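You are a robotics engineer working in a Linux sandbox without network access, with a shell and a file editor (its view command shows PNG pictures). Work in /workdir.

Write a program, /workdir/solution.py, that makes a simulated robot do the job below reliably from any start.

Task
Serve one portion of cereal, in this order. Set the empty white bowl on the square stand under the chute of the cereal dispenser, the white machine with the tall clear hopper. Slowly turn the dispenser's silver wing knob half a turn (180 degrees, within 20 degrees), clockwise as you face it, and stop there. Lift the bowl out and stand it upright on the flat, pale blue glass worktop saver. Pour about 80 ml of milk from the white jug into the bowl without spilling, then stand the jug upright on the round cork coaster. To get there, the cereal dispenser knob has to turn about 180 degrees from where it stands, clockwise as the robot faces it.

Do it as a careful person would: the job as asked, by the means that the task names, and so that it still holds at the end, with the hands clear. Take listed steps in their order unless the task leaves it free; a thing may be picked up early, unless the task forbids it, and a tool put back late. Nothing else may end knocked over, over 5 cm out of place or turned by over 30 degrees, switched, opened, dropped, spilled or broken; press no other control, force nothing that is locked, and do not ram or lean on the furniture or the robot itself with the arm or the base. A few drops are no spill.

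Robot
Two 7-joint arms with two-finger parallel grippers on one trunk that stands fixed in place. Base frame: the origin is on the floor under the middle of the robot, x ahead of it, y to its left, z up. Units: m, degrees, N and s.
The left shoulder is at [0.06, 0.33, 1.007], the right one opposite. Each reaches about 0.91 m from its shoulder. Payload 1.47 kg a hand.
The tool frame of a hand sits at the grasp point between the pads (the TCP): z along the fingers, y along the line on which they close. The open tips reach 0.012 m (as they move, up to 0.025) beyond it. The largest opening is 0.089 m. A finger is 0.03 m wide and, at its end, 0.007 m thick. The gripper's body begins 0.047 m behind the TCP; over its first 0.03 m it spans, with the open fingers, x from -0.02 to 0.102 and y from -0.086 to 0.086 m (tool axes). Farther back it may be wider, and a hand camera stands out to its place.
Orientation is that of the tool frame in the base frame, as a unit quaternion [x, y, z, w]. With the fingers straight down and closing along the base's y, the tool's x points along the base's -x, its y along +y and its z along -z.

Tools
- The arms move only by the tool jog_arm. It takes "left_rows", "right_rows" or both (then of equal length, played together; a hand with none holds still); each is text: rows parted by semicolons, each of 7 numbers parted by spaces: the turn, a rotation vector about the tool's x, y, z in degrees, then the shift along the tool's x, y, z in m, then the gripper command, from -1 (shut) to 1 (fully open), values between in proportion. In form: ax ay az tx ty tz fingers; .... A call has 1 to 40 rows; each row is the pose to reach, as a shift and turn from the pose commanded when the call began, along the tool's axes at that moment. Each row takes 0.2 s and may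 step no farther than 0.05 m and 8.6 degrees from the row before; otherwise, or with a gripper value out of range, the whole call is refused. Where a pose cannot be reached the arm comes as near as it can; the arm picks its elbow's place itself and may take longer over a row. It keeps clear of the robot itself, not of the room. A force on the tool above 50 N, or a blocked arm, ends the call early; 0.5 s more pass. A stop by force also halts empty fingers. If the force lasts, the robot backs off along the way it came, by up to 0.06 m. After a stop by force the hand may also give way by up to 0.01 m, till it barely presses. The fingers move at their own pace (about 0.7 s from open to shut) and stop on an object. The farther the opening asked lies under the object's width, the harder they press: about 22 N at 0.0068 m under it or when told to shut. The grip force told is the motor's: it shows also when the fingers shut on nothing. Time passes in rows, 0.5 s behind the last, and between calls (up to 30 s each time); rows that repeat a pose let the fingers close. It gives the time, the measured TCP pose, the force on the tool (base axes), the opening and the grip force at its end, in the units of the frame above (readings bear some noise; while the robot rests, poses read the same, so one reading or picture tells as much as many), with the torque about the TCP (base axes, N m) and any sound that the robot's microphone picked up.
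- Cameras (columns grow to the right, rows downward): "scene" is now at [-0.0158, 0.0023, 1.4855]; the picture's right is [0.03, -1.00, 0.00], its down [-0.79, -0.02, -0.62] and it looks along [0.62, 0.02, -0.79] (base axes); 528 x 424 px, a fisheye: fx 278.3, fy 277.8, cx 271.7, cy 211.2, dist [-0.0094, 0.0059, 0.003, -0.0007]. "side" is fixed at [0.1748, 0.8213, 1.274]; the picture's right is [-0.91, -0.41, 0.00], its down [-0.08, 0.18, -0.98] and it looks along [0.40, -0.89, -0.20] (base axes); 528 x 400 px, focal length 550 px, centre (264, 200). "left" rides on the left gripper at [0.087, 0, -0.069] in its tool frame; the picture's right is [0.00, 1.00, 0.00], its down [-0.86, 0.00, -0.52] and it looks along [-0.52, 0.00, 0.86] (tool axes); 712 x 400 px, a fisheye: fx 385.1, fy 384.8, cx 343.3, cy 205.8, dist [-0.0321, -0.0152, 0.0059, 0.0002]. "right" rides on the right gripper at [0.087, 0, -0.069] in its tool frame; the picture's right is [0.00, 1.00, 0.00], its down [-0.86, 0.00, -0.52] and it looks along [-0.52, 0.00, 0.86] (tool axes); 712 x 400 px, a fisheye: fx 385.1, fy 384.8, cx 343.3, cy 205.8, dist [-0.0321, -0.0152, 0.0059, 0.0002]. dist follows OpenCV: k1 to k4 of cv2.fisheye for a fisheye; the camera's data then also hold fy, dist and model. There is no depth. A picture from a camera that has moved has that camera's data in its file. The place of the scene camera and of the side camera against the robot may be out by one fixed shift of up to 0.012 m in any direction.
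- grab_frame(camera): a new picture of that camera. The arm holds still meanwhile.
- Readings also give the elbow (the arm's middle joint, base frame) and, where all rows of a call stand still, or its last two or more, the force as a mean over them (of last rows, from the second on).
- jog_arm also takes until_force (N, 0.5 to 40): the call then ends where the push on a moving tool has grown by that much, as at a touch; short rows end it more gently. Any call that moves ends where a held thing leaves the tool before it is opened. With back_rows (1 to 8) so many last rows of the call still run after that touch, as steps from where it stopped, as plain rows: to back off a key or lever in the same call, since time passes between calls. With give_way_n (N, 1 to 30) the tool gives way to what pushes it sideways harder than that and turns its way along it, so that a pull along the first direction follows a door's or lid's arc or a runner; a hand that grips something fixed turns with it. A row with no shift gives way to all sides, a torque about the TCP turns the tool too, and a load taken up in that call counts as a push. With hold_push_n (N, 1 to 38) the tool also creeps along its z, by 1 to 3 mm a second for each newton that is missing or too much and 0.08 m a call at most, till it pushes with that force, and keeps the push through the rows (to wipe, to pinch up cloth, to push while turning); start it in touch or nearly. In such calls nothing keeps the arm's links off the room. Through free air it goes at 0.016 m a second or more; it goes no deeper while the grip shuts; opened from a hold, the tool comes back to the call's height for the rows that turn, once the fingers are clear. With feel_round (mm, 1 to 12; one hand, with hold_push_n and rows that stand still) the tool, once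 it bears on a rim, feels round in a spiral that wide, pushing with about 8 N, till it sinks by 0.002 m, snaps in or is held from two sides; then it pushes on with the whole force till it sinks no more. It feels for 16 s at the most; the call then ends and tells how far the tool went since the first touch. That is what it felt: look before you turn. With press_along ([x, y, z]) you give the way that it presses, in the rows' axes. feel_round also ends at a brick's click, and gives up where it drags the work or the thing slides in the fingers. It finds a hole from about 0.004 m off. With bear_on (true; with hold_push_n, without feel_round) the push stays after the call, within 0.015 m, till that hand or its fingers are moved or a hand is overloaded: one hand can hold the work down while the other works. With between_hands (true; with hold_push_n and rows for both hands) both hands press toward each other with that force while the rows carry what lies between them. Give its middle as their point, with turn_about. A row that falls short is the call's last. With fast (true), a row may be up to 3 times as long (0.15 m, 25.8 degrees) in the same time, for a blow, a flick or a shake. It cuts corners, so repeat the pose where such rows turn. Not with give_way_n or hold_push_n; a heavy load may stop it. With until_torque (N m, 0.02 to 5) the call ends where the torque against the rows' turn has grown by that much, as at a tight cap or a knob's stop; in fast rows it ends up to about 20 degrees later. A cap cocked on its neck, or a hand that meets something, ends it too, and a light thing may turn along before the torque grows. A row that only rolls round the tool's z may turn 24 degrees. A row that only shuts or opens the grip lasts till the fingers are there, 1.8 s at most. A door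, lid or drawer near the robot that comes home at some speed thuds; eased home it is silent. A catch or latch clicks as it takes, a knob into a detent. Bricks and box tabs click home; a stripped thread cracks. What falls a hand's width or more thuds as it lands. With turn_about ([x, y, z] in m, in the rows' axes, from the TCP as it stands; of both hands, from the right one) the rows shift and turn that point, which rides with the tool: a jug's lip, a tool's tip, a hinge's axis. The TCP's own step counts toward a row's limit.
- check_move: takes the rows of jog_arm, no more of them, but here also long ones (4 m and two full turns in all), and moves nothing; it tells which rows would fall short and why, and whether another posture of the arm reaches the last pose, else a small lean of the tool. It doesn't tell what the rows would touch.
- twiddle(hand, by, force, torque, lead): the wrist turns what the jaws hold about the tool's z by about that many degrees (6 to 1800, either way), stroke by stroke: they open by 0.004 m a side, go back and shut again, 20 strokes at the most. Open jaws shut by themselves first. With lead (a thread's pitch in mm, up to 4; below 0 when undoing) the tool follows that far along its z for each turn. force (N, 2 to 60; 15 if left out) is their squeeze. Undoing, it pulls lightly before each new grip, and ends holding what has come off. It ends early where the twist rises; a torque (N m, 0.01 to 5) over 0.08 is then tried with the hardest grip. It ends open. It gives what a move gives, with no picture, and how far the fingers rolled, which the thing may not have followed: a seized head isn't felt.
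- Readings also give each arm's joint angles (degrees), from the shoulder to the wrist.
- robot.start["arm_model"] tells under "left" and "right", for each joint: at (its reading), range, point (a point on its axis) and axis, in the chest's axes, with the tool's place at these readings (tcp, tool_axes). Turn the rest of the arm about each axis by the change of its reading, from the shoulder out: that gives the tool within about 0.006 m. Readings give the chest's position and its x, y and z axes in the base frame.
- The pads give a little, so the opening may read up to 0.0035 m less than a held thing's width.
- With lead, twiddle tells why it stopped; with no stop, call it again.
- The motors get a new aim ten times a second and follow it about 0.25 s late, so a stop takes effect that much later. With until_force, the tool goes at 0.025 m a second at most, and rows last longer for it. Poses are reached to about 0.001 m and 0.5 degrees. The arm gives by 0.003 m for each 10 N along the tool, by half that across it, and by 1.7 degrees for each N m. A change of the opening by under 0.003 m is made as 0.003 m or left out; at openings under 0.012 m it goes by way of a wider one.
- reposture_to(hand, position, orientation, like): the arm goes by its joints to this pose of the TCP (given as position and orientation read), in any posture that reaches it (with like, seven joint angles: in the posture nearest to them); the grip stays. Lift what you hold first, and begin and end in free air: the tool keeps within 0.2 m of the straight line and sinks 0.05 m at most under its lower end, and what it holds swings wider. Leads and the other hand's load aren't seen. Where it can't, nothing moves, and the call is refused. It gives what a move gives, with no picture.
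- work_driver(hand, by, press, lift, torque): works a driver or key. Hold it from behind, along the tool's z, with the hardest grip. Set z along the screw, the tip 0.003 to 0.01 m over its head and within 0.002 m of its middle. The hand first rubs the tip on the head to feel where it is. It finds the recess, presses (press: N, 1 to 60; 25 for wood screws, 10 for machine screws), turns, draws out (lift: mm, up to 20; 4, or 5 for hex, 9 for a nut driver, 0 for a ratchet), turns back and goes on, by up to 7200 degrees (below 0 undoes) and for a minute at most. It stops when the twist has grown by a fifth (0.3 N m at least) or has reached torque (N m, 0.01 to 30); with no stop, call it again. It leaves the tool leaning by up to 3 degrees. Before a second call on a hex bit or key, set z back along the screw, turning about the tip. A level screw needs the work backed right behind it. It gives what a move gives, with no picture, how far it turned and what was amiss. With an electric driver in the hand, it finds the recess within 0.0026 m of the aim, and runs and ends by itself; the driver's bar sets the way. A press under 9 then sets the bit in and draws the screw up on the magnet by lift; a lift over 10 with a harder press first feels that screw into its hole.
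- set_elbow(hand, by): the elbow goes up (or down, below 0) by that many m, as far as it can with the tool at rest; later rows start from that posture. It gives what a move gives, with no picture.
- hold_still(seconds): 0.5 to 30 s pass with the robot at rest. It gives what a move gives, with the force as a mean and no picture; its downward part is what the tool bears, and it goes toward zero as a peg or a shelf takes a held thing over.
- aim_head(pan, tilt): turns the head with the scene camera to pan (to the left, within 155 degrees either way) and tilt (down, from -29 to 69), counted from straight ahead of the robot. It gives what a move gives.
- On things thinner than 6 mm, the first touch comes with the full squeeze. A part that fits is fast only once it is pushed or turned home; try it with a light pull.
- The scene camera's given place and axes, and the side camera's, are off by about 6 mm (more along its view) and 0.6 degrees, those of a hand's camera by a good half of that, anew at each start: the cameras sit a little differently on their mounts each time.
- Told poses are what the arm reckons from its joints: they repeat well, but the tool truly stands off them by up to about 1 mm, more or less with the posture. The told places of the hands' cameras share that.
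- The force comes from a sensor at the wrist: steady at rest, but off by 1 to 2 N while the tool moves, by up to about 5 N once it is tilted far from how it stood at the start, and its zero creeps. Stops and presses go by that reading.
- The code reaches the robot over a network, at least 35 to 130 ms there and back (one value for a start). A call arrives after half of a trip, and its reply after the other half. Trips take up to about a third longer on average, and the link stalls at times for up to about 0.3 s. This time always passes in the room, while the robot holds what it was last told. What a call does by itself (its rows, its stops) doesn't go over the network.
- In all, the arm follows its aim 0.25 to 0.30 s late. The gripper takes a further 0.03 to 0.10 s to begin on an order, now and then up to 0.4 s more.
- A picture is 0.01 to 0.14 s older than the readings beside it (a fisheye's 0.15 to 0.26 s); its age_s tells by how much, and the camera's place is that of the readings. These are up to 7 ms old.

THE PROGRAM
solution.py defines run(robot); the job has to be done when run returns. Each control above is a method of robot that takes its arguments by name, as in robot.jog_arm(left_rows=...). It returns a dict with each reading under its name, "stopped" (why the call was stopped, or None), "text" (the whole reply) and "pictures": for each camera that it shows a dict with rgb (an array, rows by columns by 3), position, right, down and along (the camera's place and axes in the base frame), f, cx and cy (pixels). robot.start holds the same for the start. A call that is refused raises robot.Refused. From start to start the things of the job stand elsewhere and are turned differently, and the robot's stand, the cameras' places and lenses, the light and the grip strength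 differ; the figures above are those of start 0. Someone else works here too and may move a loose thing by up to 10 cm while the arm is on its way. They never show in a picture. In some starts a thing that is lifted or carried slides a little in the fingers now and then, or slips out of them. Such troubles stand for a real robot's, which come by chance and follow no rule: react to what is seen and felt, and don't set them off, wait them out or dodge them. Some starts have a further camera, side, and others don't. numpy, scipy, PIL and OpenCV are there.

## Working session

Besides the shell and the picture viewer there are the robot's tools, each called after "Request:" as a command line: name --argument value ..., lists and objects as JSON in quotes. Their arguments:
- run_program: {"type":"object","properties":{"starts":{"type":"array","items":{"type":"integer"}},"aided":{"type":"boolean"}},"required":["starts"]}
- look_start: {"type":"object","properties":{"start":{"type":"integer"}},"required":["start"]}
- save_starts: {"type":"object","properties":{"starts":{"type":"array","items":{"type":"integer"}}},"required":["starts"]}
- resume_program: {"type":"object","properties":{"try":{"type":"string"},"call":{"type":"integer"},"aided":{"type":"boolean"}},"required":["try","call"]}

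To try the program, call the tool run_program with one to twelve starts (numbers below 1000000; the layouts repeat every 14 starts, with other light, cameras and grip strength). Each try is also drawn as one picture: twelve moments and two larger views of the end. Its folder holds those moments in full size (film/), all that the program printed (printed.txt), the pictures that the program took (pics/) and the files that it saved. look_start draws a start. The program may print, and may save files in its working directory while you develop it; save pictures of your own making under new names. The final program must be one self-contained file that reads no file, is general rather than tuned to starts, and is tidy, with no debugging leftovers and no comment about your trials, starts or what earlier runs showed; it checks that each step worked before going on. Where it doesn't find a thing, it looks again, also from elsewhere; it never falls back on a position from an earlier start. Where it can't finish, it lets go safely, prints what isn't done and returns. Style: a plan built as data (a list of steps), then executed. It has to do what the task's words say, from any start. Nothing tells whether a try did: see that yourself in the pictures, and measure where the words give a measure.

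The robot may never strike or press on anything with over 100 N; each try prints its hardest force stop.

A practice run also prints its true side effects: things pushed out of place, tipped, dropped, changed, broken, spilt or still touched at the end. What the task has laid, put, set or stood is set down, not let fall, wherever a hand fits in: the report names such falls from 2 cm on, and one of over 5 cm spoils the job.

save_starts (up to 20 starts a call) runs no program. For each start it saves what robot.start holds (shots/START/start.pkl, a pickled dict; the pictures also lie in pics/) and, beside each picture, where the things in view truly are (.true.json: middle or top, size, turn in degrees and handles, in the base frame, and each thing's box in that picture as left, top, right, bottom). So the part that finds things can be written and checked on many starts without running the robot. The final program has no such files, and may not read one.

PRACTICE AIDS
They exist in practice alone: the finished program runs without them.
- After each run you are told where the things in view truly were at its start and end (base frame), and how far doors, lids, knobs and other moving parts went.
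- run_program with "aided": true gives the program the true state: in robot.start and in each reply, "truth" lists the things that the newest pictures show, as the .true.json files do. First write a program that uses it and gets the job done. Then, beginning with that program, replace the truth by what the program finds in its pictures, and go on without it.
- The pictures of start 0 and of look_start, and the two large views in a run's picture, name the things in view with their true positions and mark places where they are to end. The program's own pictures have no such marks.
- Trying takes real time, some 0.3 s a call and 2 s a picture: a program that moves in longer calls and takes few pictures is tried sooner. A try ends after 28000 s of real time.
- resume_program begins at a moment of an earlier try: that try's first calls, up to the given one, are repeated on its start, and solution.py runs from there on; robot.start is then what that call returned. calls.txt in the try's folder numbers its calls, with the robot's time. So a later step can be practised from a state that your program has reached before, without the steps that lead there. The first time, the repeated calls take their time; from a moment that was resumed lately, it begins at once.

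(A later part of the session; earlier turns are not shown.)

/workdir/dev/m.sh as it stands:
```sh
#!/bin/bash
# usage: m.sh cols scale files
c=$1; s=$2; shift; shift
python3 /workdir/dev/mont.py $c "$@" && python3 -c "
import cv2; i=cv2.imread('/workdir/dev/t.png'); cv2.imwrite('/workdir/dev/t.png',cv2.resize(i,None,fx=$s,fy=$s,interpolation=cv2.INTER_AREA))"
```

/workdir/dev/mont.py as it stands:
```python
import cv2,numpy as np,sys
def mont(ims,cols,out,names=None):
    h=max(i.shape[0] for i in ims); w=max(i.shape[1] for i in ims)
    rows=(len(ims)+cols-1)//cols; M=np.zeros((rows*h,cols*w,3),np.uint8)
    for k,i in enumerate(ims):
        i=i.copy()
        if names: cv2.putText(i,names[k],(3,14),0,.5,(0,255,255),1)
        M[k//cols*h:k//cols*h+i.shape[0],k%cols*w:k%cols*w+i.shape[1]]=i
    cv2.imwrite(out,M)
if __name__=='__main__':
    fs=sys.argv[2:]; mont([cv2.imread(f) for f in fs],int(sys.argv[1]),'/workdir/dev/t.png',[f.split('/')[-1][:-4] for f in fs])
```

```bash
cd /workdir && sed -n 800,1180p solution.py
```

```text
        view = View(picture, self.mount_errors.get(camera, np.eye(4)))
        view.own_arm = self.arms.get(camera)
        return view

    def floor(self, point):
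        """Height of what a thing at this point stands on."""
        tops = [WORKTOP]
        for name, (part,) in SUPPORTS.items():
            if name in self.things:
                own = moved(inverse(self.things[name]), point)[:2]
                if np.all((own > part[:, :2].min(axis=0) - 0.01) & (own < part[:, :2].max(axis=0) + 0.01)):
                    tops.append(WORKTOP + TOPS[name])
        return max(tops)

    def standing(self, pose):
        """The pose set upright on what is under it."""
        return upright((*pose[:2, 3], self.floor(place_of(pose))), yaw_of(pose))

    def view_of(self, name, view):
        """The view without whatever may hide this thing or be mistaken for it."""
        others = {other: pose for other, pose in self.things.items() if other != name}
        fronts = [moved(pose, part) for other, pose in others.items() for part in UPRIGHTS.get(other, [])]
        backs = [moved(pose, SHAPES[other][0]) for other, pose in others.items() if other in TOPS]
        if name in PORTABLE and name in self.things:
            distance = view.distance(moved(self.things[name], SHAPES[name][0]))
            backs += [part for part in fronts if view.distance(part) >= distance]
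            fronts = [part for part in fronts if view.distance(part) < distance]
        for arm in self.arms.values():
            if arm is not view.own_arm:
                fronts += arm.parts()
            elif arm.load == name == "bowl":
                fingers = arm.finger_parts()
                fronts += fingers + [np.vstack(fingers[:3] + fingers[5:8])]
            elif arm.load != name or arm.grip.tool[2, 2] < -0.5:      # level fingers lie under the rim of their load
                fronts += arm.finger_parts()
        view = view.without(fronts, backs)
        if "dispenser" in others:
            view.pale = view.cover([STAND, COLUMN], others["dispenser"])
        return view

    def track(self, name, view, guess, tilt=0.0):
        """Fit a thing's outline from about this pose."""
        level = max(0.005, 0.011 * view.distance(guess[None, :3, 3]))
        height = 0.0007 + 0.001 * tilt
        return fit(view, LOOKS[name], guess, (level, level, height, tilt, tilt, YAW_SLACK[name]))

    def seek(self, name, view, guesses, span):
        """The best sighting of a thing within span of the guesses."""
        sightings = []
        for pose in search(view, BODIES[name], guesses, span):
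            pose = self.standing(pose) if name in PORTABLE else pose
            if name == "jug":
                pose = fit(view, BODIES[name], pose, (0.005, 0.005, 0, 0, 0, 0)).pose
            for turned in likely_turns(view, LOOKS[name], pose) if name == "jug" else [pose]:
                sightings.append(self.track(name, view, self.track(name, view, turned).pose))
        best = max(sightings, key=lambda sighting: merit(sighting) * on_counter(name, sighting.pose))
        if not on_counter(name, best.pose):
            return Sighting(best.pose, 0.0, 0.0)
        if name in PORTABLE and 0.3 < merit(best) < 0.8:
            askew = self.track(name, view, best.pose, tilt=5)
            best = askew if merit(askew) > merit(best) + 0.15 else best
        return best

    def spot(self, name, view):
        """Look for a thing in a view and note where it is. Gives whether it was seen."""
        view, known = self.view_of(name, view), self.things.get(name)
        yaws = (-20, -10, 0, 10, 20) if name in ("saver", "dispenser") else (0,)
        if known is None:
            best = self.seek(name, view, [pose @ spin(Z, yaw) for pose in WORK_PLACE for yaw in yaws], 0.11)
        else:
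            best = self.track(name, view, known)
            if best.support < 0.85:
                other = self.seek(name, view, [known @ spin(Z, yaw) for yaw in yaws], STRAY)
                convincing = merit(other) > (0.7 if name in PORTABLE else 0.85)
                best = other if convincing and other.support > best.support + 0.1 else best
        if merit(best) < (0.7 if known is None else 0.55):
            return False
        ray = place_of(view.camera) - place_of(best.pose)
        doubt = 0.002 + 0.004 * (ray @ ray) / ray[2] / merit(best) ** 2       # far, flat or faint sightings count less
        if known is None or doubt < 1.2 * self.doubt[name] or apart(known, best.pose) > doubt + self.doubt[name]:
            self.things[name], self.doubt[name] = best.pose, doubt
        return True

    def sight_load(self, arm, view):
        """The best sighting of the thing in an arm's fingers."""
        name = arm.load
        expected = self.things[name] = arm.load_pose
        view, pinch = self.view_of(name, view), arm.pose
        pinch[:3, 0] = unit(np.cross(pinch[:3, 1], expected[:3, 2]))
        pinch[:3, 2] = np.cross(pinch[:3, 0], pinch[:3, 1])
        settle = functools.partial(fit, view, LOOKS[name], slack=HOLD_SLACK[name], frame=pinch)
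        best = settle(expected)
        if best.support < 0.8 and best.seen > 0.15:
            turns = [expected @ spin(Z, yaw) for yaw in ((-20, -10, 0, 10, 20) if YAW_SLACK[name] else (0,))]
            other = max((settle(settle(pose).pose) for pose in slid_poses(view, LOOKS[name], turns, pinch)), key=merit)
            best = other if merit(other) > merit(best) + 0.1 else best
        return best

    def glance(self, names, cameras):
        """Look for these things with one camera after another. Gives those that stayed unseen."""
        for camera in cameras:
            if names:
                view = self.view(camera)
                names = [name for name in names if not self.spot(name, view)]
        return names

    def obstacles(self, arm=None, leaving_out=None, ground=True):
        """What an arm has to keep clear of."""
        tables = (BULK, KEEP_OUT, SUPPORTS) if ground else (BULK, KEEP_OUT)
        parts = [moved(pose, part) for name, pose in self.things.items() if name != leaving_out
                 for table in tables for part in table.get(name, [])]
        parts += [part for other in self.arms.values() if other is not arm for part in other.parts()[:4]]
        return Obstacles(parts + [COUNTER] * ground)


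# ---------------------------------------------------------------- choosing grips and ways

# tool: the tool's pose in the thing's frame. opening: of the fingers on their way in.
# width: what they read when they hold it. back: how far they draw back to be clear of it.
Grip = namedtuple("Grip", "tool opening width back cost")
Goal = namedtuple("Goal", "pose cost")
Way = namedtuple("Way", "cost grip errand path posture")

LIFT = 0.01                      # loads are carried low, so that one that slips lands upright
REST_POSTURE = np.array([-30.0, -44, -15, 131, 23, 60, -51])


def rim_grip(sweep):
    """The bowl's wall between the fingers, which come down it at a slant, so that the hand fits beside the chute."""
    wall = shift((0.072, 0, BOWL_HEIGHT)) @ spin(Y, BOWL_LEAN) @ shift(-0.007 * Z)
    return Grip(wall @ spin(X, 180 + sweep) @ spin(Z, -90 * np.sign(sweep)), 0.023, 0.0068, 0.05, 0)


def top_grip(heading, pitch):
    """The jug from above, between its spout and its handle."""
    stand_off = np.interp(abs(pitch - 90), (20, 45), (0, 0.005))
    tool = shift((JUG_HEIGHT - 0.024) * Z) @ pointing(heading, pitch) @ shift(-stand_off * Z)
    return Grip(tool, OPEN, 0.073, 0.07, abs(pitch - 70) / 12)


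def side_grip(heading):
    """The jug round its middle, from the side that rises when it pours."""
    return Grip(shift(0.055 * Z) @ pointing(heading, 15) @ shift(-0.004 * Z), OPEN, 0.072, 0.08, abs(heading - 35) / 4)


CARRYING_GRIPS = {"bowl": [rim_grip(sweep) for sweep in (-50, 50)],
                  "jug": [top_grip(heading, pitch) for heading in (42, 138, 222, 318)
                          for pitch in (48, 58, 70, 85, 100, 115)]}
POURING_GRIPS = [side_grip(heading) for heading in (27, 35, 43)]

# While the jug tilts, its lip nears the bowl's middle and sinks: tilt, distance, height over the bowl's foot.
POURING_ARC = np.array([(0, 0.097, 0.118), (20, 0.064, 0.128), (35, 0.04, 0.123), (50, 0.028, 0.113), (76, 0.024, 0.092)])


def pouring(bowl, heading, tilt):
    """The jug's pose at this tilt, when it pours into the bowl along the heading."""
    distance, height = (np.interp(tilt, POURING_ARC[:, 0], column) for column in POURING_ARC.T[1:])
    return upright(place_of(bowl), heading - 90) @ shift((0, -distance, height)) @ spin(X, -tilt) @ shift(-LIP)


def way_in(tool, back):
    """Tool poses high over, near to and at a grip."""
    high = tool @ shift(-(back + 0.06) * Z)
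    high[2, 3] = max(high[2, 3], WORKTOP + 0.16)
    return [high, tool @ shift(-back * Z), tool]


def carrying_height(floor):
    return max(floor + LIFT - 0.002, WORKTOP + COASTER_TOP + LIFT)


def lifted(pose):
    return upright((*pose[:2, 3], carrying_height(pose[2, 3])), yaw_of(pose))


def haul(start, goal, turn, bend, front):
    """A thing's poses on a low, bent way that turns it in the middle: out, half way, in, over the goal, on it.

    The way keeps behind x = front, and so off the worktop's edge.
    """
    a, b, yaw = place_of(start), place_of(goal), yaw_of(start)
    a[2] = b[2] = max(carrying_height(b[2]), min(a[2], carrying_height(WORKTOP + STAND_TOP)))
    leg = unit(b - a) * min(0.11, np.linalg.norm(b - a) / 2.5)
    out, into = a + moved(spin(Z, bend), leg), b - moved(spin(Z, -bend), leg)
    out[0], into[0] = max(out[0], front), max(into[0], front)
    return [upright(out, yaw), upright((out + into) / 2, yaw + turn / 2), upright(into, yaw + turn),
            upright(b, yaw + turn), goal]


def squeeze_cost(gaps):
    return np.where(gaps > 0.002, 700 * np.maximum(0.02 - gaps, 0), np.inf)


def end_costs(arm, room, grip, poses):
    """How tight and how far out it is to take or leave a thing at each of these poses."""
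    ways = np.array([way_in(pose @ grip.tool, grip.back) for pose in poses])
    stretch = np.linalg.norm(ways[:, 2, :3, 3] - 0.247 * ways[:, 2, :3, 2] - arm.linkage.points[0], axis=1)
    awkward = 60 * np.maximum(stretch - 0.58, 0) + 60 * np.maximum(0.33 - stretch, 0) + np.where(stretch > 0.7, np.inf, 0)
    camera_low = 5 * np.maximum(-ways[:, 2, 2, 0], 0)
    return squeeze_cost(room.sweep(subdivided(ways, 4)[:, 2:], hand_points(grip.opening)).min(axis=1)) + awkward + camera_low


def swing_gaps(arm, room, postures):
    """The least gap that hand and arm keep on a swing by the joints to each of these postures."""
    vias = np.linspace(arm.posture, postures, 14, axis=1)[:, 1:].reshape(-1, 7)
    hand = room.sweep(arm.linkage.forward(vias)[0], hand_points(OPEN)[::2])
    links = room.gap(arm.linkage.bones(vias)).min(axis=1) - Linkage.LINK_RADIUS
    return np.minimum(hand, links).reshape(len(postures), -1).min(axis=1)


def postures_for(kitchen, arm, routes):
    """For each route of tool poses, the cost of following it and the best posture to begin in."""
    room = kitchen.obstacles(arm)
    if arm.load:
        room = kitchen.obstacles(arm, leaving_out=arm.load)
        postures = np.tile(arm.posture, (len(routes), 1))
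        return arm.linkage.follow(subdivided(routes, 4), postures, room), postures
    seeds = np.array([[arm.posture, *arm.linkage.seeds(route[0])] for route in routes])
    owners = np.repeat(np.arange(len(routes)), seeds.shape[1])
    postures, miss = arm.linkage.solve(routes[owners, 0], seeds.reshape(-1, 7), 22, tidy=0.15)
    costs = np.full(len(postures), np.inf)
    alive = np.flatnonzero((miss < 0.002) & (arm.linkage.margin(postures) > 5))
    if len(alive):
        costs[alive] = (arm.linkage.follow(subdivided(routes, 4)[owners[alive]], postures[alive], room)
                        + 0.01 * np.abs(postures[alive] - arm.posture).max(axis=1))
    alive = np.flatnonzero(np.isfinite(costs))
    if len(alive):
        costs[alive] += squeeze_cost(swing_gaps(arm, room, postures[alive]) - 0.012)
    best = costs.reshape(len(routes), -1).argmin(axis=1) + np.arange(len(routes)) * seeds.shape[1]
    return costs[best], postures[best]


def rough_ways(kitchen, arm, name, grips, goals, errands):
    """All combinations of grip, goal and way whose two ends leave room for the hand, the likeliest first."""
    room, thing = kitchen.obstacles(arm, leaving_out=name), kitchen.things[name]
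    starts = [thing]
    if name == "bowl" and not arm.load:
        starts = [thing @ spin(Z, yaw - yaw_of(thing)) for yaw in range(5, 360, 10)]
    options = []
    for grip in [arm.grip] if arm.load else grips:
        picks = np.zeros(1) if arm.load else end_costs(arm, room, grip, starts) + grip.cost
        places = end_costs(arm, room, grip, [goal.pose for goal in goals]) + [goal.cost for goal in goals]
        for i, j in np.argwhere(np.isfinite(picks[:, None] + places)):
            for key, errand in errands.items():
                turn = wrapped(yaw_of(goals[j].pose) - yaw_of([starts[i], *errand][-1]))
                for turn, bend in itertools.product({turn, turn - 360 * np.sign(turn)}, (0, 40, -40, 75, -75)):
                    if abs(turn) < 250:
                        cost = picks[i] + places[j] + abs(turn) / 50 + abs(bend) / 25
                        options.append((cost, grip, key, starts[i], goals[j].pose, turn, bend))
    return sorted(options, key=lambda option: option[0])


def choose_way(kitchen, arm, name, grips, goals, errands=None):
    """The best way for an arm to bring a thing to one of the goals, by one of the errands (lists of poses)."""
    errands = errands or {None: []}
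    options = rough_ways(kitchen, arm, name, grips, goals, errands)
    room, air = (kitchen.obstacles(arm, leaving_out=name, ground=ground) for ground in (True, False))
    load = np.vstack([edge_points(part, 0.03) for part in BULK[name]])
    front = min(pose[0, 3] for pose in kitchen.things.values())
    best = Way(np.inf, None, None, None, None)
    for first in range(0, min(len(options), 1200), 40):
        batch = options[first:first + 40]
        if best.cost < batch[0][0] + 8 + first / 20:
            break
        ways, routes = [], []
        for cost, grip, key, start, goal, turn, bend in batch:
            path = [start, start if arm.load else lifted(start), *errands[key]]
            path = np.array(path + haul(path[-1], goal, turn, bend, front))
            carried = np.array([path[1], *between(path[1:-1], 0.016, 10)])
            for gaps in (air.sweep(carried, load) + 0.004, room.sweep(carried @ grip.tool, hand_points(grip.width))):
                leeway = max(0.004 - gaps[0], 0) if arm.load else 0        # a tight spot may be left
                cost += squeeze_cost(gaps.min() + leeway)
            cost += 5 * any(apart(pose, kitchen.things["coaster"]) < 0.095 for pose in carried)
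            if cost < best.cost:
                tools = list(path @ grip.tool)
                coming = [] if arm.load else way_in(tools[0], grip.back)[:2]
                routes.append(coming + tools + way_in(tools[-1], grip.back)[1::-1])
                ways.append(Way(cost, grip, key, path, None))
        if ways:
            for way, cost, posture in zip(ways, *postures_for(kitchen, arm, np.array(routes))):
                if way.cost + cost < best.cost:
                    best = way._replace(cost=way.cost + cost, posture=posture)
    if best.grip is None:
        raise NoWay(f"the {arm.side} arm has no clear way with the {name}")
    return best


def parking_places(kitchen):
    """Near the saver's front right corner, best with the spout towards the saver's middle."""
    return [Goal(kitchen.things["saver"] @ upright((x, y, SAVER_TOP), -13 + turn), cost + (abs(turn) / 14) ** 1.6)
            for x, y, cost in ((-0.085, -0.15, 0), (-0.05, -0.15, 2), (-0.095, -0.11, 4))
            for turn in (0, -12, 12, -25, 25, -60, 60, -100, 100)]


def stand_places(kitchen):
    return [Goal(kitchen.things["dispenser"] @ upright((0, 0, STAND_TOP), yaw), 0) for yaw in range(5, 360, 10)]


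def saver_places(kitchen):
    return [Goal(kitchen.things["saver"] @ upright((x, y, SAVER_TOP), yaw), cost)
            for x, y, cost in ((-0.01, 0.02, 0), (-0.01, 0.06, 6), (0.03, 0.02, 8)) for yaw in range(0, 360, 20)]


def coaster_places(kitchen):
    return [Goal(kitchen.things["coaster"] @ upright((0, 0, COASTER_TOP), yaw), 0) for yaw in range(0, 360, 15)]


def pouring_errands(kitchen):
    tilts = (0, 20, 35, 52, 70, 52, 35, 20, 0)
    return {heading: [pouring(kitchen.things["bowl"], heading, tilt) for tilt in tilts] for heading in range(45, 136, 15)}


# ---------------------------------------------------------------- handling things

FELT = 1.4                       # N: about half the weight of the bowl or the jug


def rest_pose(arm):
    return shift((0.36, 0.55 * arm.sign, 1.2)) @ pointing(0, 45)


def retire(kitchen, arm):
    """Bring an empty hand to its rest beside the work place, by way of free air."""
    room = kitchen.obstacles(arm)
    for _ in range(8):
        if np.linalg.norm(place_of(arm.pose) - place_of(rest_pose(arm))) < 0.01:
            return
        posture = arm.linkage.solve(rest_pose(arm)[None], REST_POSTURE[None], 15)[0]
        if swing_gaps(arm, room, posture)[0] > 0.025:
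            arm.swing(posture[0], rest_pose(arm))
            return
        directions = unit(np.array([Z - 0.5 * X, -X + 0.5 * Z, -arm.pose[:3, 2], Z + arm.sign * Y, Z]))
        steps = np.array([[shift(way * length) @ arm.pose for length in (0, 0.015, 0.03, 0.06)] for way in directions])
        merits = np.minimum(room.sweep(steps[:, 1:], hand_points(arm.asked_opening)), 0.05).sum(axis=1)
        reached = arm.linkage.follow(steps, np.tile(arm.posture, (len(steps), 1)), Obstacles([]))
        arm.move([steps[np.argmax(merits - 0.001 * np.minimum(reached, 500)), -1]], speed=0.1)
    raise Trouble(f"the {arm.side} arm found no way back to its rest")


def find(kitchen, names, cameras):
    """See where these things stand; look from elsewhere, and then afresh, for those that are missing."""
    missing = kitchen.glance(names, cameras)
    for arm in kitchen.arms.values():
        for y, heading in ((0.3, -20), (0.12, 0)):
            if missing and not arm.load:
                pose = shift((0.42, y * arm.sign, 1.22)) @ pointing(heading * arm.sign, 32)
                arm.move([pose])
                missing = kitchen.glance(missing, [arm.side])
                arm.move([rest_pose(arm)])
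    for name in missing:
        kitchen.things.pop(name, None)
    missing = kitchen.glance(missing, cameras)
    if missing:
        raise Trouble("cannot find the " + " and the ".join(missing))


def survey(kitchen):
    find(kitchen, [name for name in THINGS if name not in kitchen.loads()], ["scene", *kitchen.arms])


def has_moved(name, before, now, distance=0.015):
    return apart(before, now) > distance or YAW_SLACK[name] and abs(wrapped(yaw_of(now) - yaw_of(before))) > 8


def close_in(kitchen, arm, name, way):
    """From high over the grip to the grip itself, looking on the way. Gives False if things have moved."""
    planned = dict(kitchen.things)
    for stop in (1, 2):
        if name in kitchen.glance([name, "dispenser"], [arm.side]):
            raise Trouble(f"the {name} is no longer where it was")
        if any(has_moved(other, planned[other], kitchen.things[other]) for other in (name, "dispenser")):
            arm.move([way_in(way.path[0] @ way.grip.tool, way.grip.back)[0]], speed=0.1)
            return False
        thing = kitchen.things[name]
        if name == "bowl":
            thing = kitchen.things[name] = thing @ spin(Z, yaw_of(way.path[0]) - yaw_of(thing))
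        target = way_in(thing @ way.grip.tool, way.grip.back)[stop]
        if stop == 1:
            arm.move([target], speed=0.1)
        else:
            arm.move([target @ shift(-(way.grip.back - 0.005) * Z), target], speed=0.025, until_force=6)
```

```bash
cd /workdir && sed -n 1180,1560p solution.py
```

```text
            arm.move([target @ shift(-(way.grip.back - 0.005) * Z), target], speed=0.025, until_force=6)
    return True


def check_hold(kitchen, arm):
    """Make sure that the load still hangs well in the fingers, and see how it sits there. Gives the view."""
    name, view = arm.load, kitchen.view(arm.side)
    if not arm.holds():
        raise Trouble(f"the {name} slipped out of the fingers")
    sighting = kitchen.sight_load(arm, view)
    if sighting.seen > 0.2:
        if sighting.support < 0.5:
            raise Trouble(f"cannot see how the {name} sits in the fingers")
        arm.grip = arm.grip._replace(tool=inverse(sighting.pose) @ arm.pose)
        kitchen.things[name] = sighting.pose
    first, now = arm.first_grip.tool, arm.grip.tool
    if np.linalg.norm(place_of(now) - place_of(first)) > 0.012 or np.linalg.norm(turn_between(first, now)) > 14:
        raise Trouble(f"the {name} has slid in the fingers")
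    if tilt_of(arm.load_pose) < 15 and arm.borne < FELT:
        raise Trouble(f"the {name} rests on something")
    return view


def bring(kitchen, arm, poses):
    """Carry the load through these poses, feeling for a slip or a touch and looking after each leg. Gives the last view."""
    for pose in poses:
        while True:
            start = arm.pose
            try:
                arm.steer([pose], speed=0.025, rate=20, until_force=FELT + 0.4)
                break
            except Stopped:
                check_hold(kitchen, arm)
                if apart(start, arm.pose) < 0.015 and np.linalg.norm(turn_between(start, arm.pose)) < 10:
                    raise Trouble(f"the {arm.load} meets something") from None
        view = check_hold(kitchen, arm)
    return view


def take(kitchen, arm, name, grips, goals, errands=lambda kitchen: None):
    """Pick a thing up with a grip that suits the whole way to its goal."""
    for _ in range(4):
        way = choose_way(kitchen, arm, name, grips, goals(kitchen), errands(kitchen))
        arm.fingers(way.grip.opening)
        arm.swing(way.posture, way_in(way.path[0] @ way.grip.tool, way.grip.back)[0])
        if close_in(kitchen, arm, name, way):
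            break
    else:
        raise Trouble(f"the {name} does not stay in one place")
    arm.load, arm.grip, arm.first_grip, arm.unladen = name, way.grip, way.grip, arm.reading("wrist_force")[2]
    arm.fingers(0)
    if not arm.holds():
        raise Trouble(f"the fingers missed the {name}")
    arm.steer([lifted(kitchen.things[name])], speed=0.04, rate=10)


def lower(arm, place):
    """Lower the load upright until it is felt to stand. Gives whether it was."""
    return arm.jog(between([arm.pose, shift(-0.012 * Z) @ place @ arm.grip.tool], 0.003, 2), until_force=FELT + 0.7)


def let_go(kitchen, arm):
    kitchen.things[arm.load], kitchen.doubt[arm.load] = kitchen.standing(arm.load_pose), 0.015
    arm.fingers(arm.grip.opening)
    arm.load = None
    high, near, _ = way_in(arm.pose, arm.grip.back)
    arm.move([near], speed=0.05)
    arm.move([high], speed=0.1)


def put(kitchen, arm, support, goals):
    """Carry the load to one of the goals on the support, watching both on the way, and set it down."""
    name, view = arm.load, check_hold(kitchen, arm)
    for _ in range(4):
        kitchen.spot(support, view)
        kitchen.glance([other for other in THINGS if other != name], ["scene"])
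        way, planned = choose_way(kitchen, arm, name, None, goals(kitchen)), kitchen.things[support]
        view = bring(kitchen, arm, way.path[2:-2])
        if not kitchen.spot(support, view):
            kitchen.glance([support], ["scene"])
        if not has_moved(support, planned, kitchen.things[support]):
            break
    else:
        raise Trouble(f"the {support} does not stay in one place")
    over, goal = kitchen.things[support] @ inverse(planned) @ way.path[-2:]
    bring(kitchen, arm, [over])
    if not lower(arm, goal):
        raise Trouble(f"felt nothing under the {name}")
    if arm.holds() and arm.load_pose[2, 3] > goal[2, 3] + 0.007:
        check_hold(kitchen, arm)
        raise Trouble(f"the {name} did not come down on its place")
    let_go(kitchen, arm)


def free_hand(kitchen, arm):
    """After a mishap: stand the load where it is, if it is still held, and draw the hand back."""
    if arm.holds():
        place = kitchen.standing(arm.load_pose)
        if tilt_of(arm.load_pose) > 5:
            arm.jog(between([arm.pose, shift(0.005 * Z) @ place @ arm.grip.tool], 0.003, 2), until_force=6)
        lower(arm, place)
    if arm.load:
        let_go(kitchen, arm)
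    elif arm.asked_opening == 0 or kitchen.obstacles(arm).sweep(arm.pose, hand_points(arm.asked_opening)) < 0.015:
        arm.fingers(arm.asked_opening or KNOB_OPENING)
        arm.move([arm.pose @ shift(-0.06 * Z)], speed=0.05)
    retire(kitchen, arm)


# ---------------------------------------------------------------- the steps

KNOB_OPENING, WING_WIDTH = 0.036, 0.012
POURING_LAG = 2.5                # degrees past the geometric tilt at which the milk stops running


def true_up_hands(kitchen):
    """Rest the arms, and see on the open fingers how each hand's camera sits."""
    for arm in kitchen.arms.values():
        retire(kitchen, arm)
        arm.fingers(OPEN)
        for lean in (0, 10, 20):
            if arm.side not in kitchen.mount_errors:
                arm.move([rest_pose(arm) @ spin(Y, -lean)])
                error = mount_error(kitchen.view(arm.side), FINGERS, arm.pose, (0.0025, 0.0025, 0.004, 0.25, 0.25, 0.25))
                if error is not None:
                    kitchen.mount_errors[arm.side] = error


def true_up_head(kitchen):
    """See how the scene camera sits, on the saver, whose place a hand's camera tells more exactly."""
    kitchen.call("aim_head", **HEAD)
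    kitchen.things.clear()
    kitchen.glance(["saver"], ["scene"])
    find(kitchen, ["saver"], ["right", "left"])
    saver, scene = kitchen.things["saver"], kitchen.view_of("saver", kitchen.view("scene"))
    told = scene.camera
    scene.camera = saver @ inverse(kitchen.seek("saver", scene, [saver], 0.06).pose) @ told
    error = mount_error(scene, LOOKS["saver"], saver, (0.006, 0.006, 0.009, 0.5, 0.5, 0.5))
    if error is None:
        raise Trouble("the scene camera does not show the saver")
    kitchen.mount_errors["scene"] = inverse(told) @ scene.camera @ error


def carry(kitchen, side, name, support, goals):
    arm = kitchen.arms[side]
    if arm.load != name:
        take(kitchen, arm, name, CARRYING_GRIPS[name], goals)
    put(kitchen, arm, support, goals)
    retire(kitchen, arm)


def knob_route(dispenser, wing, turn):
    """Tool poses high before, near to and on the wing, through the turn, and back."""
    on = dispenser @ shift(KNOB - 0.009 * X) @ pointing(0, 0)
    high = shift(0.045 * Z) @ on @ shift(-0.13 * Z) @ spin(Y, -12)
    turning = [on @ spin(Z, wing + share * turn) for share in (0, 0.25, 0.5, 0.75, 1)]
    return [high, turning[0] @ shift(-0.06 * Z), *turning, turning[-1] @ shift(-0.08 * Z)]


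def turn_knob(kitchen, side, degrees):
    arm = kitchen.arms[side]
    route = knob_route(kitchen.things["dispenser"], 0, degrees - kitchen.turned)
    if kitchen.obstacles(arm, leaving_out="dispenser").sweep(np.array(route), hand_points(KNOB_OPENING)).min() < 0.005:
        raise NoWay("there is no room to turn the knob")
    costs, postures = postures_for(kitchen, arm, np.array([route]))
    if not np.isfinite(costs[0]):
        raise NoWay(f"the {side} arm cannot turn the knob")
    arm.fingers(KNOB_OPENING)
    arm.swing(postures[0], route[0])
    wings = []
    for stop in (1, 2):
        view = kitchen.view(side)
        for name in ("dispenser", "bowl"):
            kitchen.spot(name, view)
        wings.append(wing_angle(view, kitchen.things["dispenser"]))
        if wings[-1] is None or abs(wrapped(2 * (wings[-1] - wings[0]))) > 16:
            raise Trouble("cannot make out how the knob stands")
        if not bowl_on_stand(kitchen):
            raise Trouble("the bowl is not under the chute")
        route = knob_route(kitchen.things["dispenser"], wings[-1], degrees - kitchen.turned)
        if stop == 1:
            arm.move([route[1] @ spin(Z, -wings[-1])], speed=0.1)
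    arm.move([route[1]])
    arm.move([route[2]], speed=0.025, until_force=6)
    arm.fingers(0)
    while kitchen.turned < degrees - 3:
        if abs(arm.opening - WING_WIDTH) > 0.004:
            raise Trouble("the fingers do not hold the knob's wing")
        before, stroke = arm.pose, min(45, degrees - kitchen.turned)
        stopped = arm.jog(between([before, before @ spin(Z, stroke)], 1, 1.2), until_torque=1.0)
        kitchen.turned += turn_between(before, arm.pose)[2]
        if stopped:
            raise Trouble("the knob sticks")
    arm.call("hold_still", seconds=1)
    arm.fingers(KNOB_OPENING)
    arm.move([arm.pose @ shift(-0.08 * Z)], speed=0.06)
    retire(kitchen, arm)


def measure_milk(kitchen, arm):
    """ml in the upright jug, from two pictures that agree; None if they do not show it."""
    levels = []
    for _ in range(5):
        arm.call("hold_still", seconds=0.5)
        view = check_hold(kitchen, arm)
        level = milk_level(kitchen.view_of("jug", view), kitchen.things["jug"])
        if level is not None:
            if levels and abs(level - levels[-1]) < 0.0012:
                return milk_below(0, (level + levels[-1]) / 2 * Z)
            levels.append(level)
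    return None


def milk_left_at(tilt):
    return milk_below(tilt, LIP - 0.0035 * Y)


def tilt_that_leaves(volume):
    tilts = np.arange(80, 19, -2.0)
    return float(np.interp(volume, [milk_left_at(tilt) for tilt in tilts], tilts))


def tip_jug(kitchen, arm, heading, first_drop, last_drop):
    """Tilt the jug over the bowl, slowly while the milk runs, and right it again. Gives the tilt it reached."""
    bowl = kitchen.things["bowl"]
    arc = [tilt for tilt in POURING_ARC[1:, 0] if tilt < first_drop - 10] + [first_drop - 6]
    try:
        arm.steer([pouring(bowl, heading, tilt) for tilt in arc], speed=0.08, rate=18)
        kitchen.spot("bowl", check_hold(kitchen, arm))
        if has_moved("bowl", bowl, kitchen.things["bowl"]):
            raise Trouble("the bowl has moved")
        arm.steer([pouring(bowl, heading, tilt) for tilt in np.linspace(arc[-1], last_drop - 4, 4)], speed=0.04, rate=5)
        check_hold(kitchen, arm)
        arm.steer([pouring(bowl, heading, last_drop)], speed=0.04, rate=5)
        arm.call("hold_still", seconds=1.5)
        check_hold(kitchen, arm)
        return tilt_of(arm.load_pose)
    finally:
        if arm.holds():
            arc = [tilt for tilt in POURING_ARC[::-1, 0] if tilt < tilt_of(arm.load_pose) + 0.01]
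            arm.steer([pouring(bowl, heading, tilt) for tilt in arc], speed=0.08, rate=18)


def pour(kitchen, side, volume):
    arm = kitchen.arms[side]
    if arm.load != "jug":
        try:
            take(kitchen, arm, "jug", POURING_GRIPS, coaster_places, pouring_errands)
        except NoWay:
            retire(kitchen, arm)
            carry(kitchen, side, "jug", "saver", parking_places)
            carry(kitchen, side, "bowl", "saver", saver_places)
            return
    kitchen.spot("bowl", check_hold(kitchen, arm))
    heading = choose_way(kitchen, arm, "jug", None, coaster_places(kitchen), pouring_errands(kitchen)).errand
    bring(kitchen, arm, [pouring(kitchen.things["bowl"], heading, 0)])
    in_jug, lag = measure_milk(kitchen, arm), POURING_LAG
    if in_jug is None:
        raise Trouble("cannot see how much milk is in the jug")
    kitchen.milk.append(in_jug)
    for _ in range(3):
        if milk_poured(kitchen) > volume - 7:
            return
        if kitchen.glance(["bowl"], [side, "scene"]) or not bowl_on_saver(kitchen):
            raise Trouble("the bowl is not on the saver")
        first, last = (tilt_that_leaves(left) + lag for left in (in_jug, kitchen.milk[0] - volume + 1))
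        reached = tip_jug(kitchen, arm, heading, first, last)
        in_jug = measure_milk(kitchen, arm) or min(in_jug, milk_left_at(reached - lag))
        kitchen.milk.append(in_jug)
        lag = np.clip(reached - tilt_that_leaves(in_jug), 0, 7)


# ---------------------------------------------------------------- what has to hold after them

def hands_trued(kitchen):
    return all(side in kitchen.mount_errors for side in kitchen.arms)


def head_trued(kitchen):
    return "scene" in kitchen.mount_errors


def stands_on(kitchen, name, support, half_sizes):
    """Whether a thing stands free and upright within this far of its support's middle."""
    if name in kitchen.loads():
        return False
    own = inverse(kitchen.things[support]) @ kitchen.things[name]
    return tilt_of(own) < 6 and np.all(np.abs(own[:2, 3]) < half_sizes)


def jug_is_parked(kitchen):
    own = inverse(kitchen.things["saver"]) @ kitchen.things["jug"]
    in_corner = own[0, 3] < -0.02 and own[1, 3] < -0.09
    return in_corner and -30 < yaw_of(own) < 18 and stands_on(kitchen, "jug", "saver", (0.125, 0.185))


def bowl_on_stand(kitchen):
    return stands_on(kitchen, "bowl", "dispenser", (0.018, 0.016))


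def cereal_served(kitchen):
    return abs(kitchen.turned - TURN) < 10


def bowl_on_saver(kitchen):
    return stands_on(kitchen, "bowl", "saver", (0.06, 0.1))


def milk_poured(kitchen):
    return kitchen.milk[0] - kitchen.milk[-1] if kitchen.milk else 0.0


def milk_served(kitchen):
    return milk_poured(kitchen) > MILK - 10


def all_in_place(kitchen):
    return stands_on(kitchen, "jug", "coaster", (0.014, 0.014)) and bowl_on_saver(kitchen)


# ---------------------------------------------------------------- the plan

TURN, MILK = 180, 80

# needs: results of earlier steps that have to hold still when this one begins.
Step = namedtuple("Step", "title action arguments result needs")

PLAN = [
    Step("true up the hand cameras", true_up_hands, (), hands_trued, ()),
    Step("true up the scene camera", true_up_head, (), head_trued, ()),
    Step("move the jug out of the way of the knob", carry, ("right", "jug", "saver", parking_places), jug_is_parked, ()),
    Step("set the bowl on the stand", carry, ("left", "bowl", "dispenser", stand_places), bowl_on_stand, ()),
    Step("turn the knob half a turn", turn_knob, ("left", TURN), cereal_served, (bowl_on_stand,)),
    Step("stand the bowl on the saver", carry, ("right", "bowl", "saver", saver_places), bowl_on_saver, (jug_is_parked,)),
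    Step("pour the milk", pour, ("right", MILK), milk_served, (bowl_on_saver,)),
    Step("stand the jug on the coaster", carry, ("right", "jug", "coaster", coaster_places), all_in_place, (bowl_on_saver,)),
]
TRIES = 7


def clear_hands(kitchen):
    for arm in kitchen.arms.values():
        try:
            free_hand(kitchen, arm)
        except Trouble as trouble:
            print(f"clearing the {arm.side} hand: {trouble}")


def carry_out(kitchen, step):
    """Work at a step until its result holds. Gives whether it does."""
    for attempt in range(TRIES + 1):
        try:
            if head_trued(kitchen) and not kitchen.loads():
                survey(kitchen)
            if step.result(kitchen):
                return True
            if attempt == TRIES:
                break
            for earlier in PLAN:
                if earlier.result in step.needs and not earlier.result(kitchen):
                    clear_hands(kitchen)
                    if not carry_out(kitchen, earlier):
                        return False
            step.action(kitchen, *step.arguments)
        except Trouble as trouble:
            print(f"{step.title}: {trouble}")
            clear_hands(kitchen)
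    return False


def run(robot):
    kitchen, open_steps = Kitchen(robot), list(PLAN)
    try:
        while open_steps and carry_out(kitchen, open_steps[0]):
            open_steps.pop(0)
    finally:
        if open_steps:
            clear_hands(kitchen)
            print("not done:", "; ".join(step.title for step in open_steps))
        else:
            print(f"done: knob turned by {kitchen.turned:.0f} degrees, {milk_poured(kitchen):.0f} ml of milk poured")
```

```bash
cd /workdir && dev/m.sh 3 0.95 runs/019_start30*/film/11_*.png && cp dev/t.png dev/end019.png; python3 dev/hoops.py 019
```

```text
019_start3010 []
019_start3011 [(238, 155, 29), (340, 237, 200), (325, 247, 21), (344, 249, 12)]
019_start3012 [(177, 180, 79)]
019_start3013 []
019_start3014 [(280, 196, 18)]
019_start3015 []
019_start3016 []
019_start3017 []
019_start3018 []
019_start3019 [(274, 150, 2)]
019_start3020 []
019_start3021 [(278, 202, 13)]
```

View /workdir/dev/end019.png

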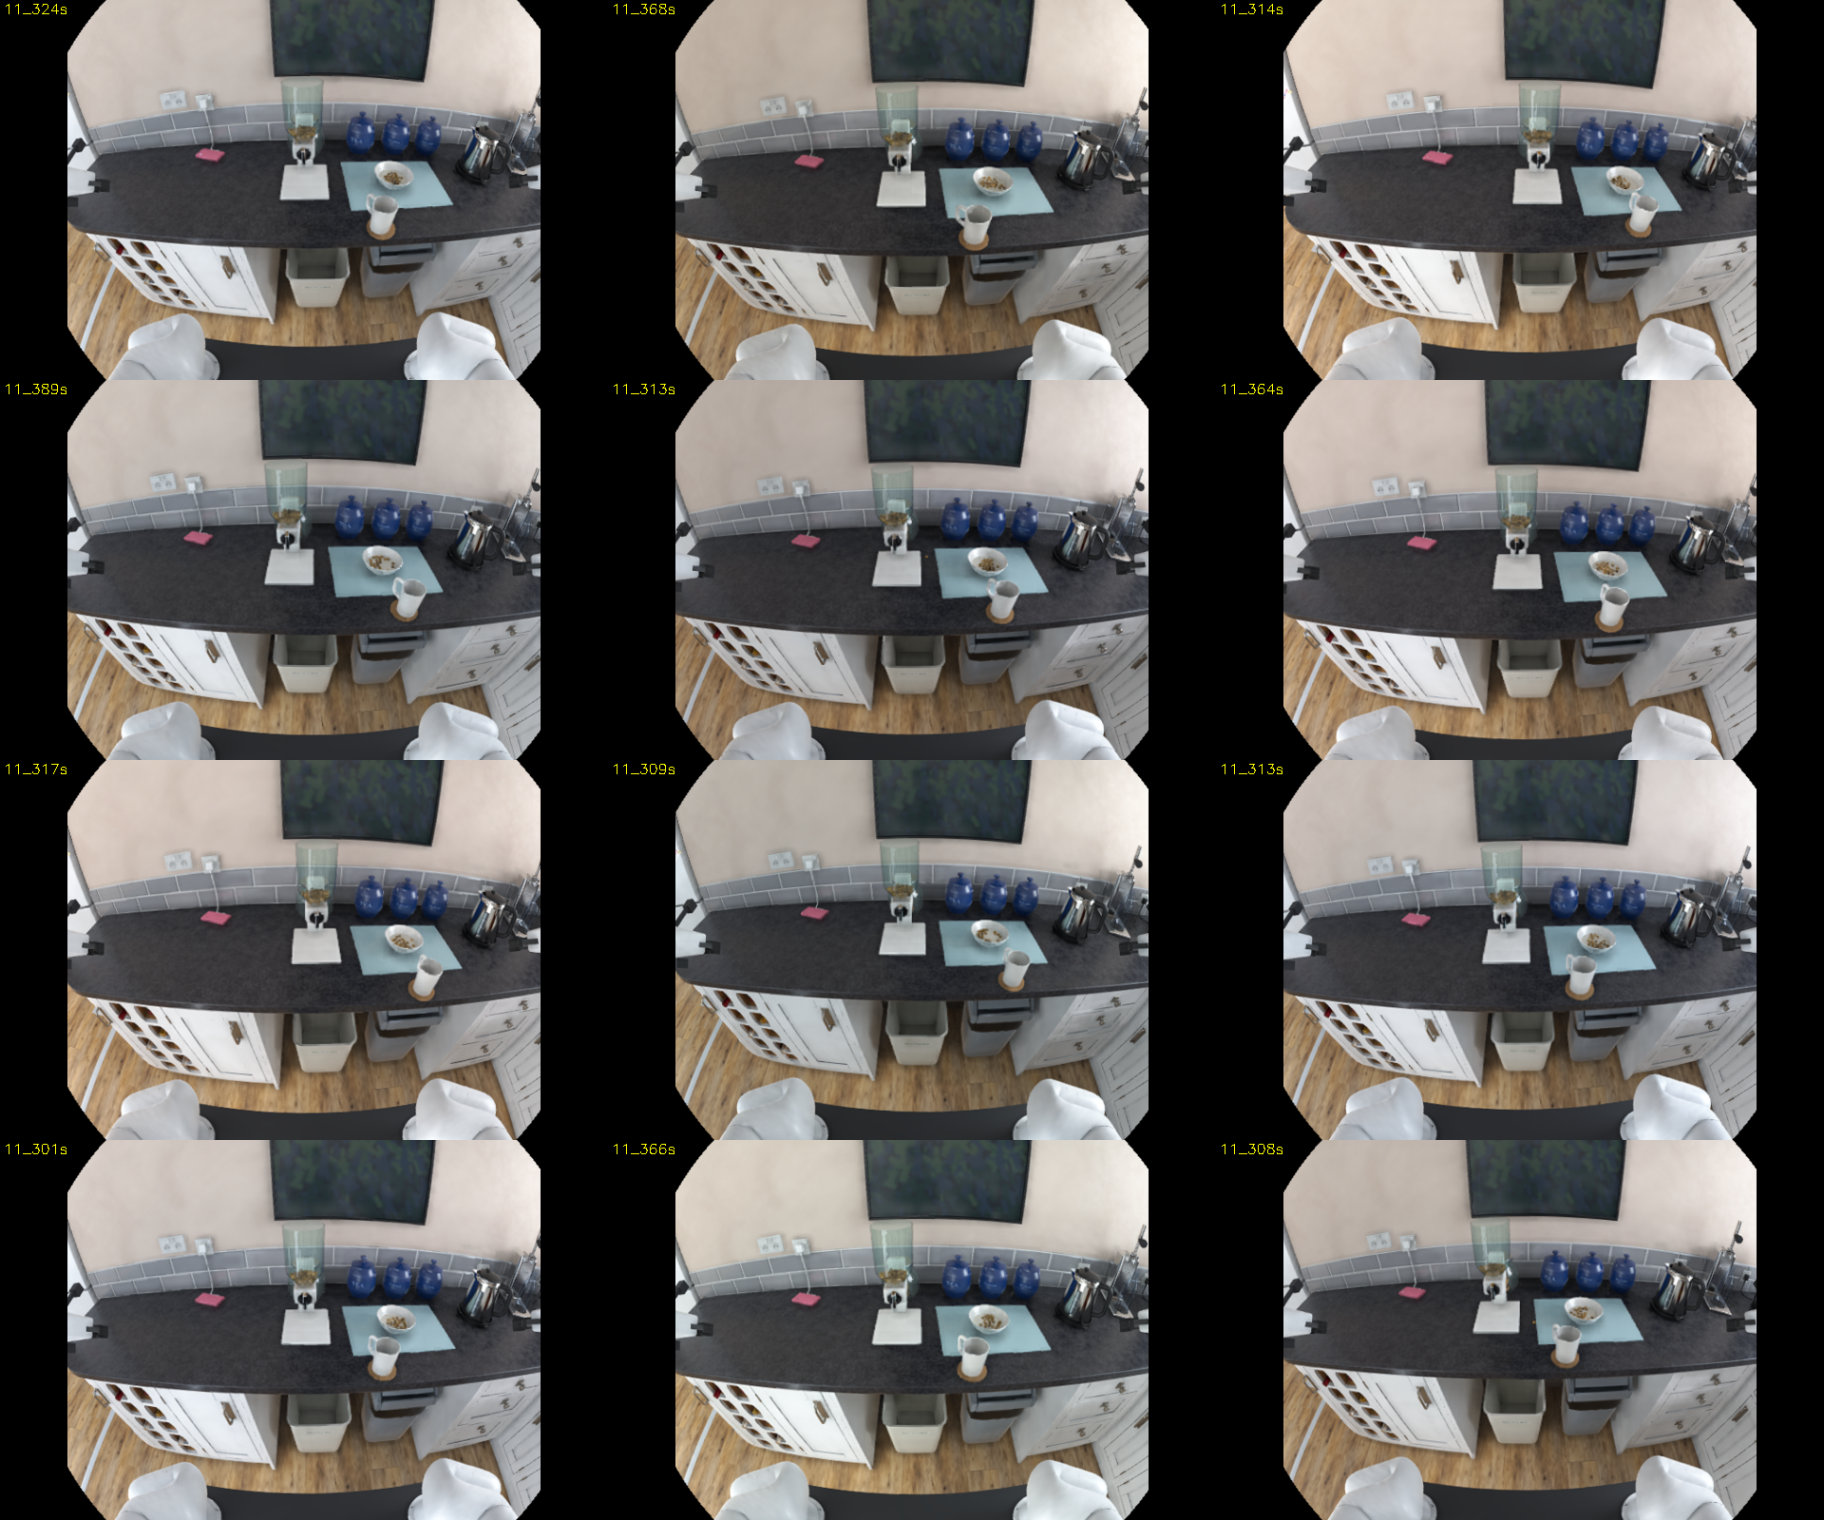

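View /workdir/dev/t.png

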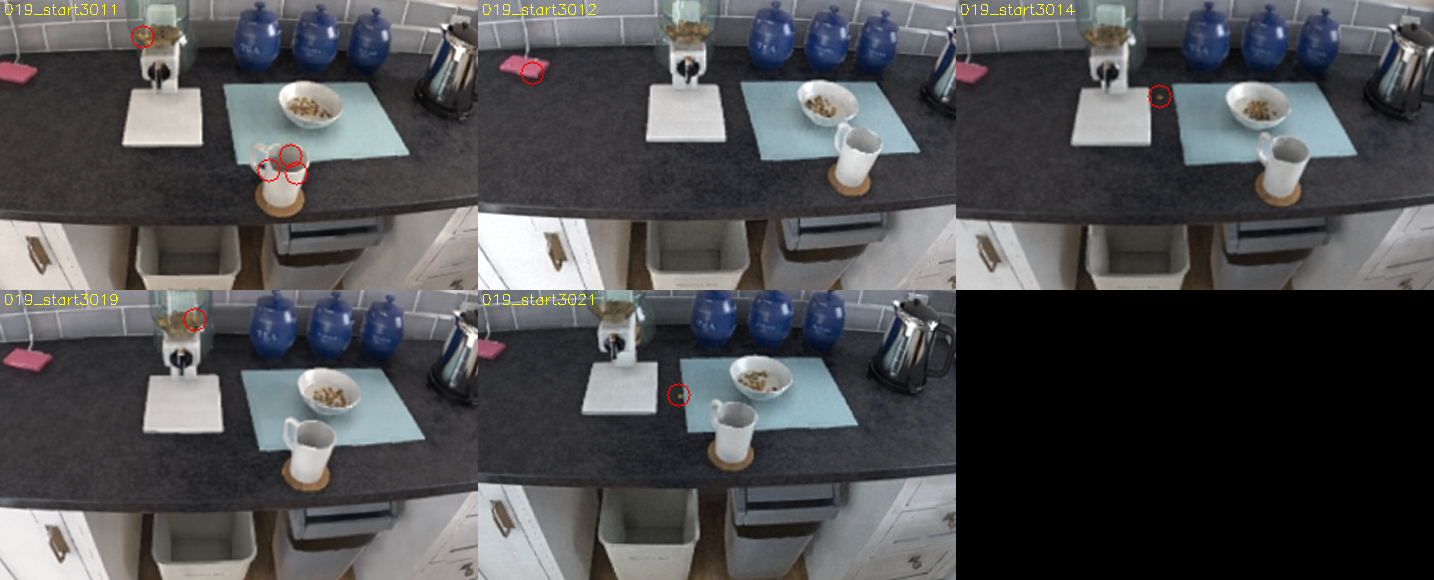

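```bash
cd /workdir && for s in 3020 3015 3014; do echo == $s; cut -c1-60 runs/019_start$s/calls.txt | head -3;  awk '{print}' runs/019_start$s/calls.txt | grep -o 'grab_frame[^)]*\|reposture_to\|hold_still' | sed 's/grab_frame.*\(scene\|left\|right\).*/\1/' | uniq -c | awk '{printf "%s:%s ", $2,$1}'; echo; done
```

```text
== 3020
1 2.0 s reposture_to
2 4.0 s reposture_to
3 6.0 s reposture_to
reposture_to:3 grab_frame:1 reposture_to:2 grab_frame:6 reposture_to:1 grab_frame:9 reposture_to:2 grab_frame:1 reposture_to:1 grab_frame:9 reposture_to:1 grab_frame:2 reposture_to:1 grab_frame:8 reposture_to:1 grab_frame:2 reposture_to:3 grab_frame:2 hold_still:1 reposture_to:2 grab_frame:2 reposture_to:1 grab_frame:9 reposture_to:2 grab_frame:2 reposture_to:1 grab_frame:4 hold_still:1 grab_frame:1 hold_still:1 grab_frame:4 hold_still:1 grab_frame:1 hold_still:1 grab_frame:1 hold_still:1 grab_frame:8 reposture_to:1 grab_frame:1 
== 3015
1 2.0 s reposture_to
2 4.1 s reposture_to
3 6.1 s reposture_to
reposture_to:3 grab_frame:1 reposture_to:2 grab_frame:6 reposture_to:1 grab_frame:8 reposture_to:2 grab_frame:1 reposture_to:1 grab_frame:8 reposture_to:2 grab_frame:2 reposture_to:1 grab_frame:8 reposture_to:1 grab_frame:2 reposture_to:3 grab_frame:2 hold_still:1 reposture_to:2 grab_frame:2 reposture_to:2 grab_frame:9 reposture_to:2 grab_frame:2 reposture_to:1 grab_frame:4 hold_still:1 grab_frame:1 hold_still:1 grab_frame:4 hold_still:1 grab_frame:1 hold_still:1 grab_frame:1 hold_still:1 grab_frame:8 reposture_to:1 grab_frame:1 
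== 3014
1 1.7 s reposture_to
2 3.4 s reposture_to
3 4.2 s jog_arm
reposture_to:2 grab_frame:1 reposture_to:2 grab_frame:6 reposture_to:1 grab_frame:8 reposture_to:1 grab_frame:2 reposture_to:1 grab_frame:8 reposture_to:1 grab_frame:2 reposture_to:3 grab_frame:2 hold_still:1 reposture_to:2 grab_frame:2 reposture_to:1 grab_frame:9 reposture_to:2 grab_frame:2 reposture_to:1 grab_frame:4 hold_still:1 grab_frame:1 hold_still:1 grab_frame:4 hold_still:1 grab_frame:1 hold_still:1 grab_frame:1 hold_still:1 grab_frame:8 reposture_to:1 grab_frame:1 
```

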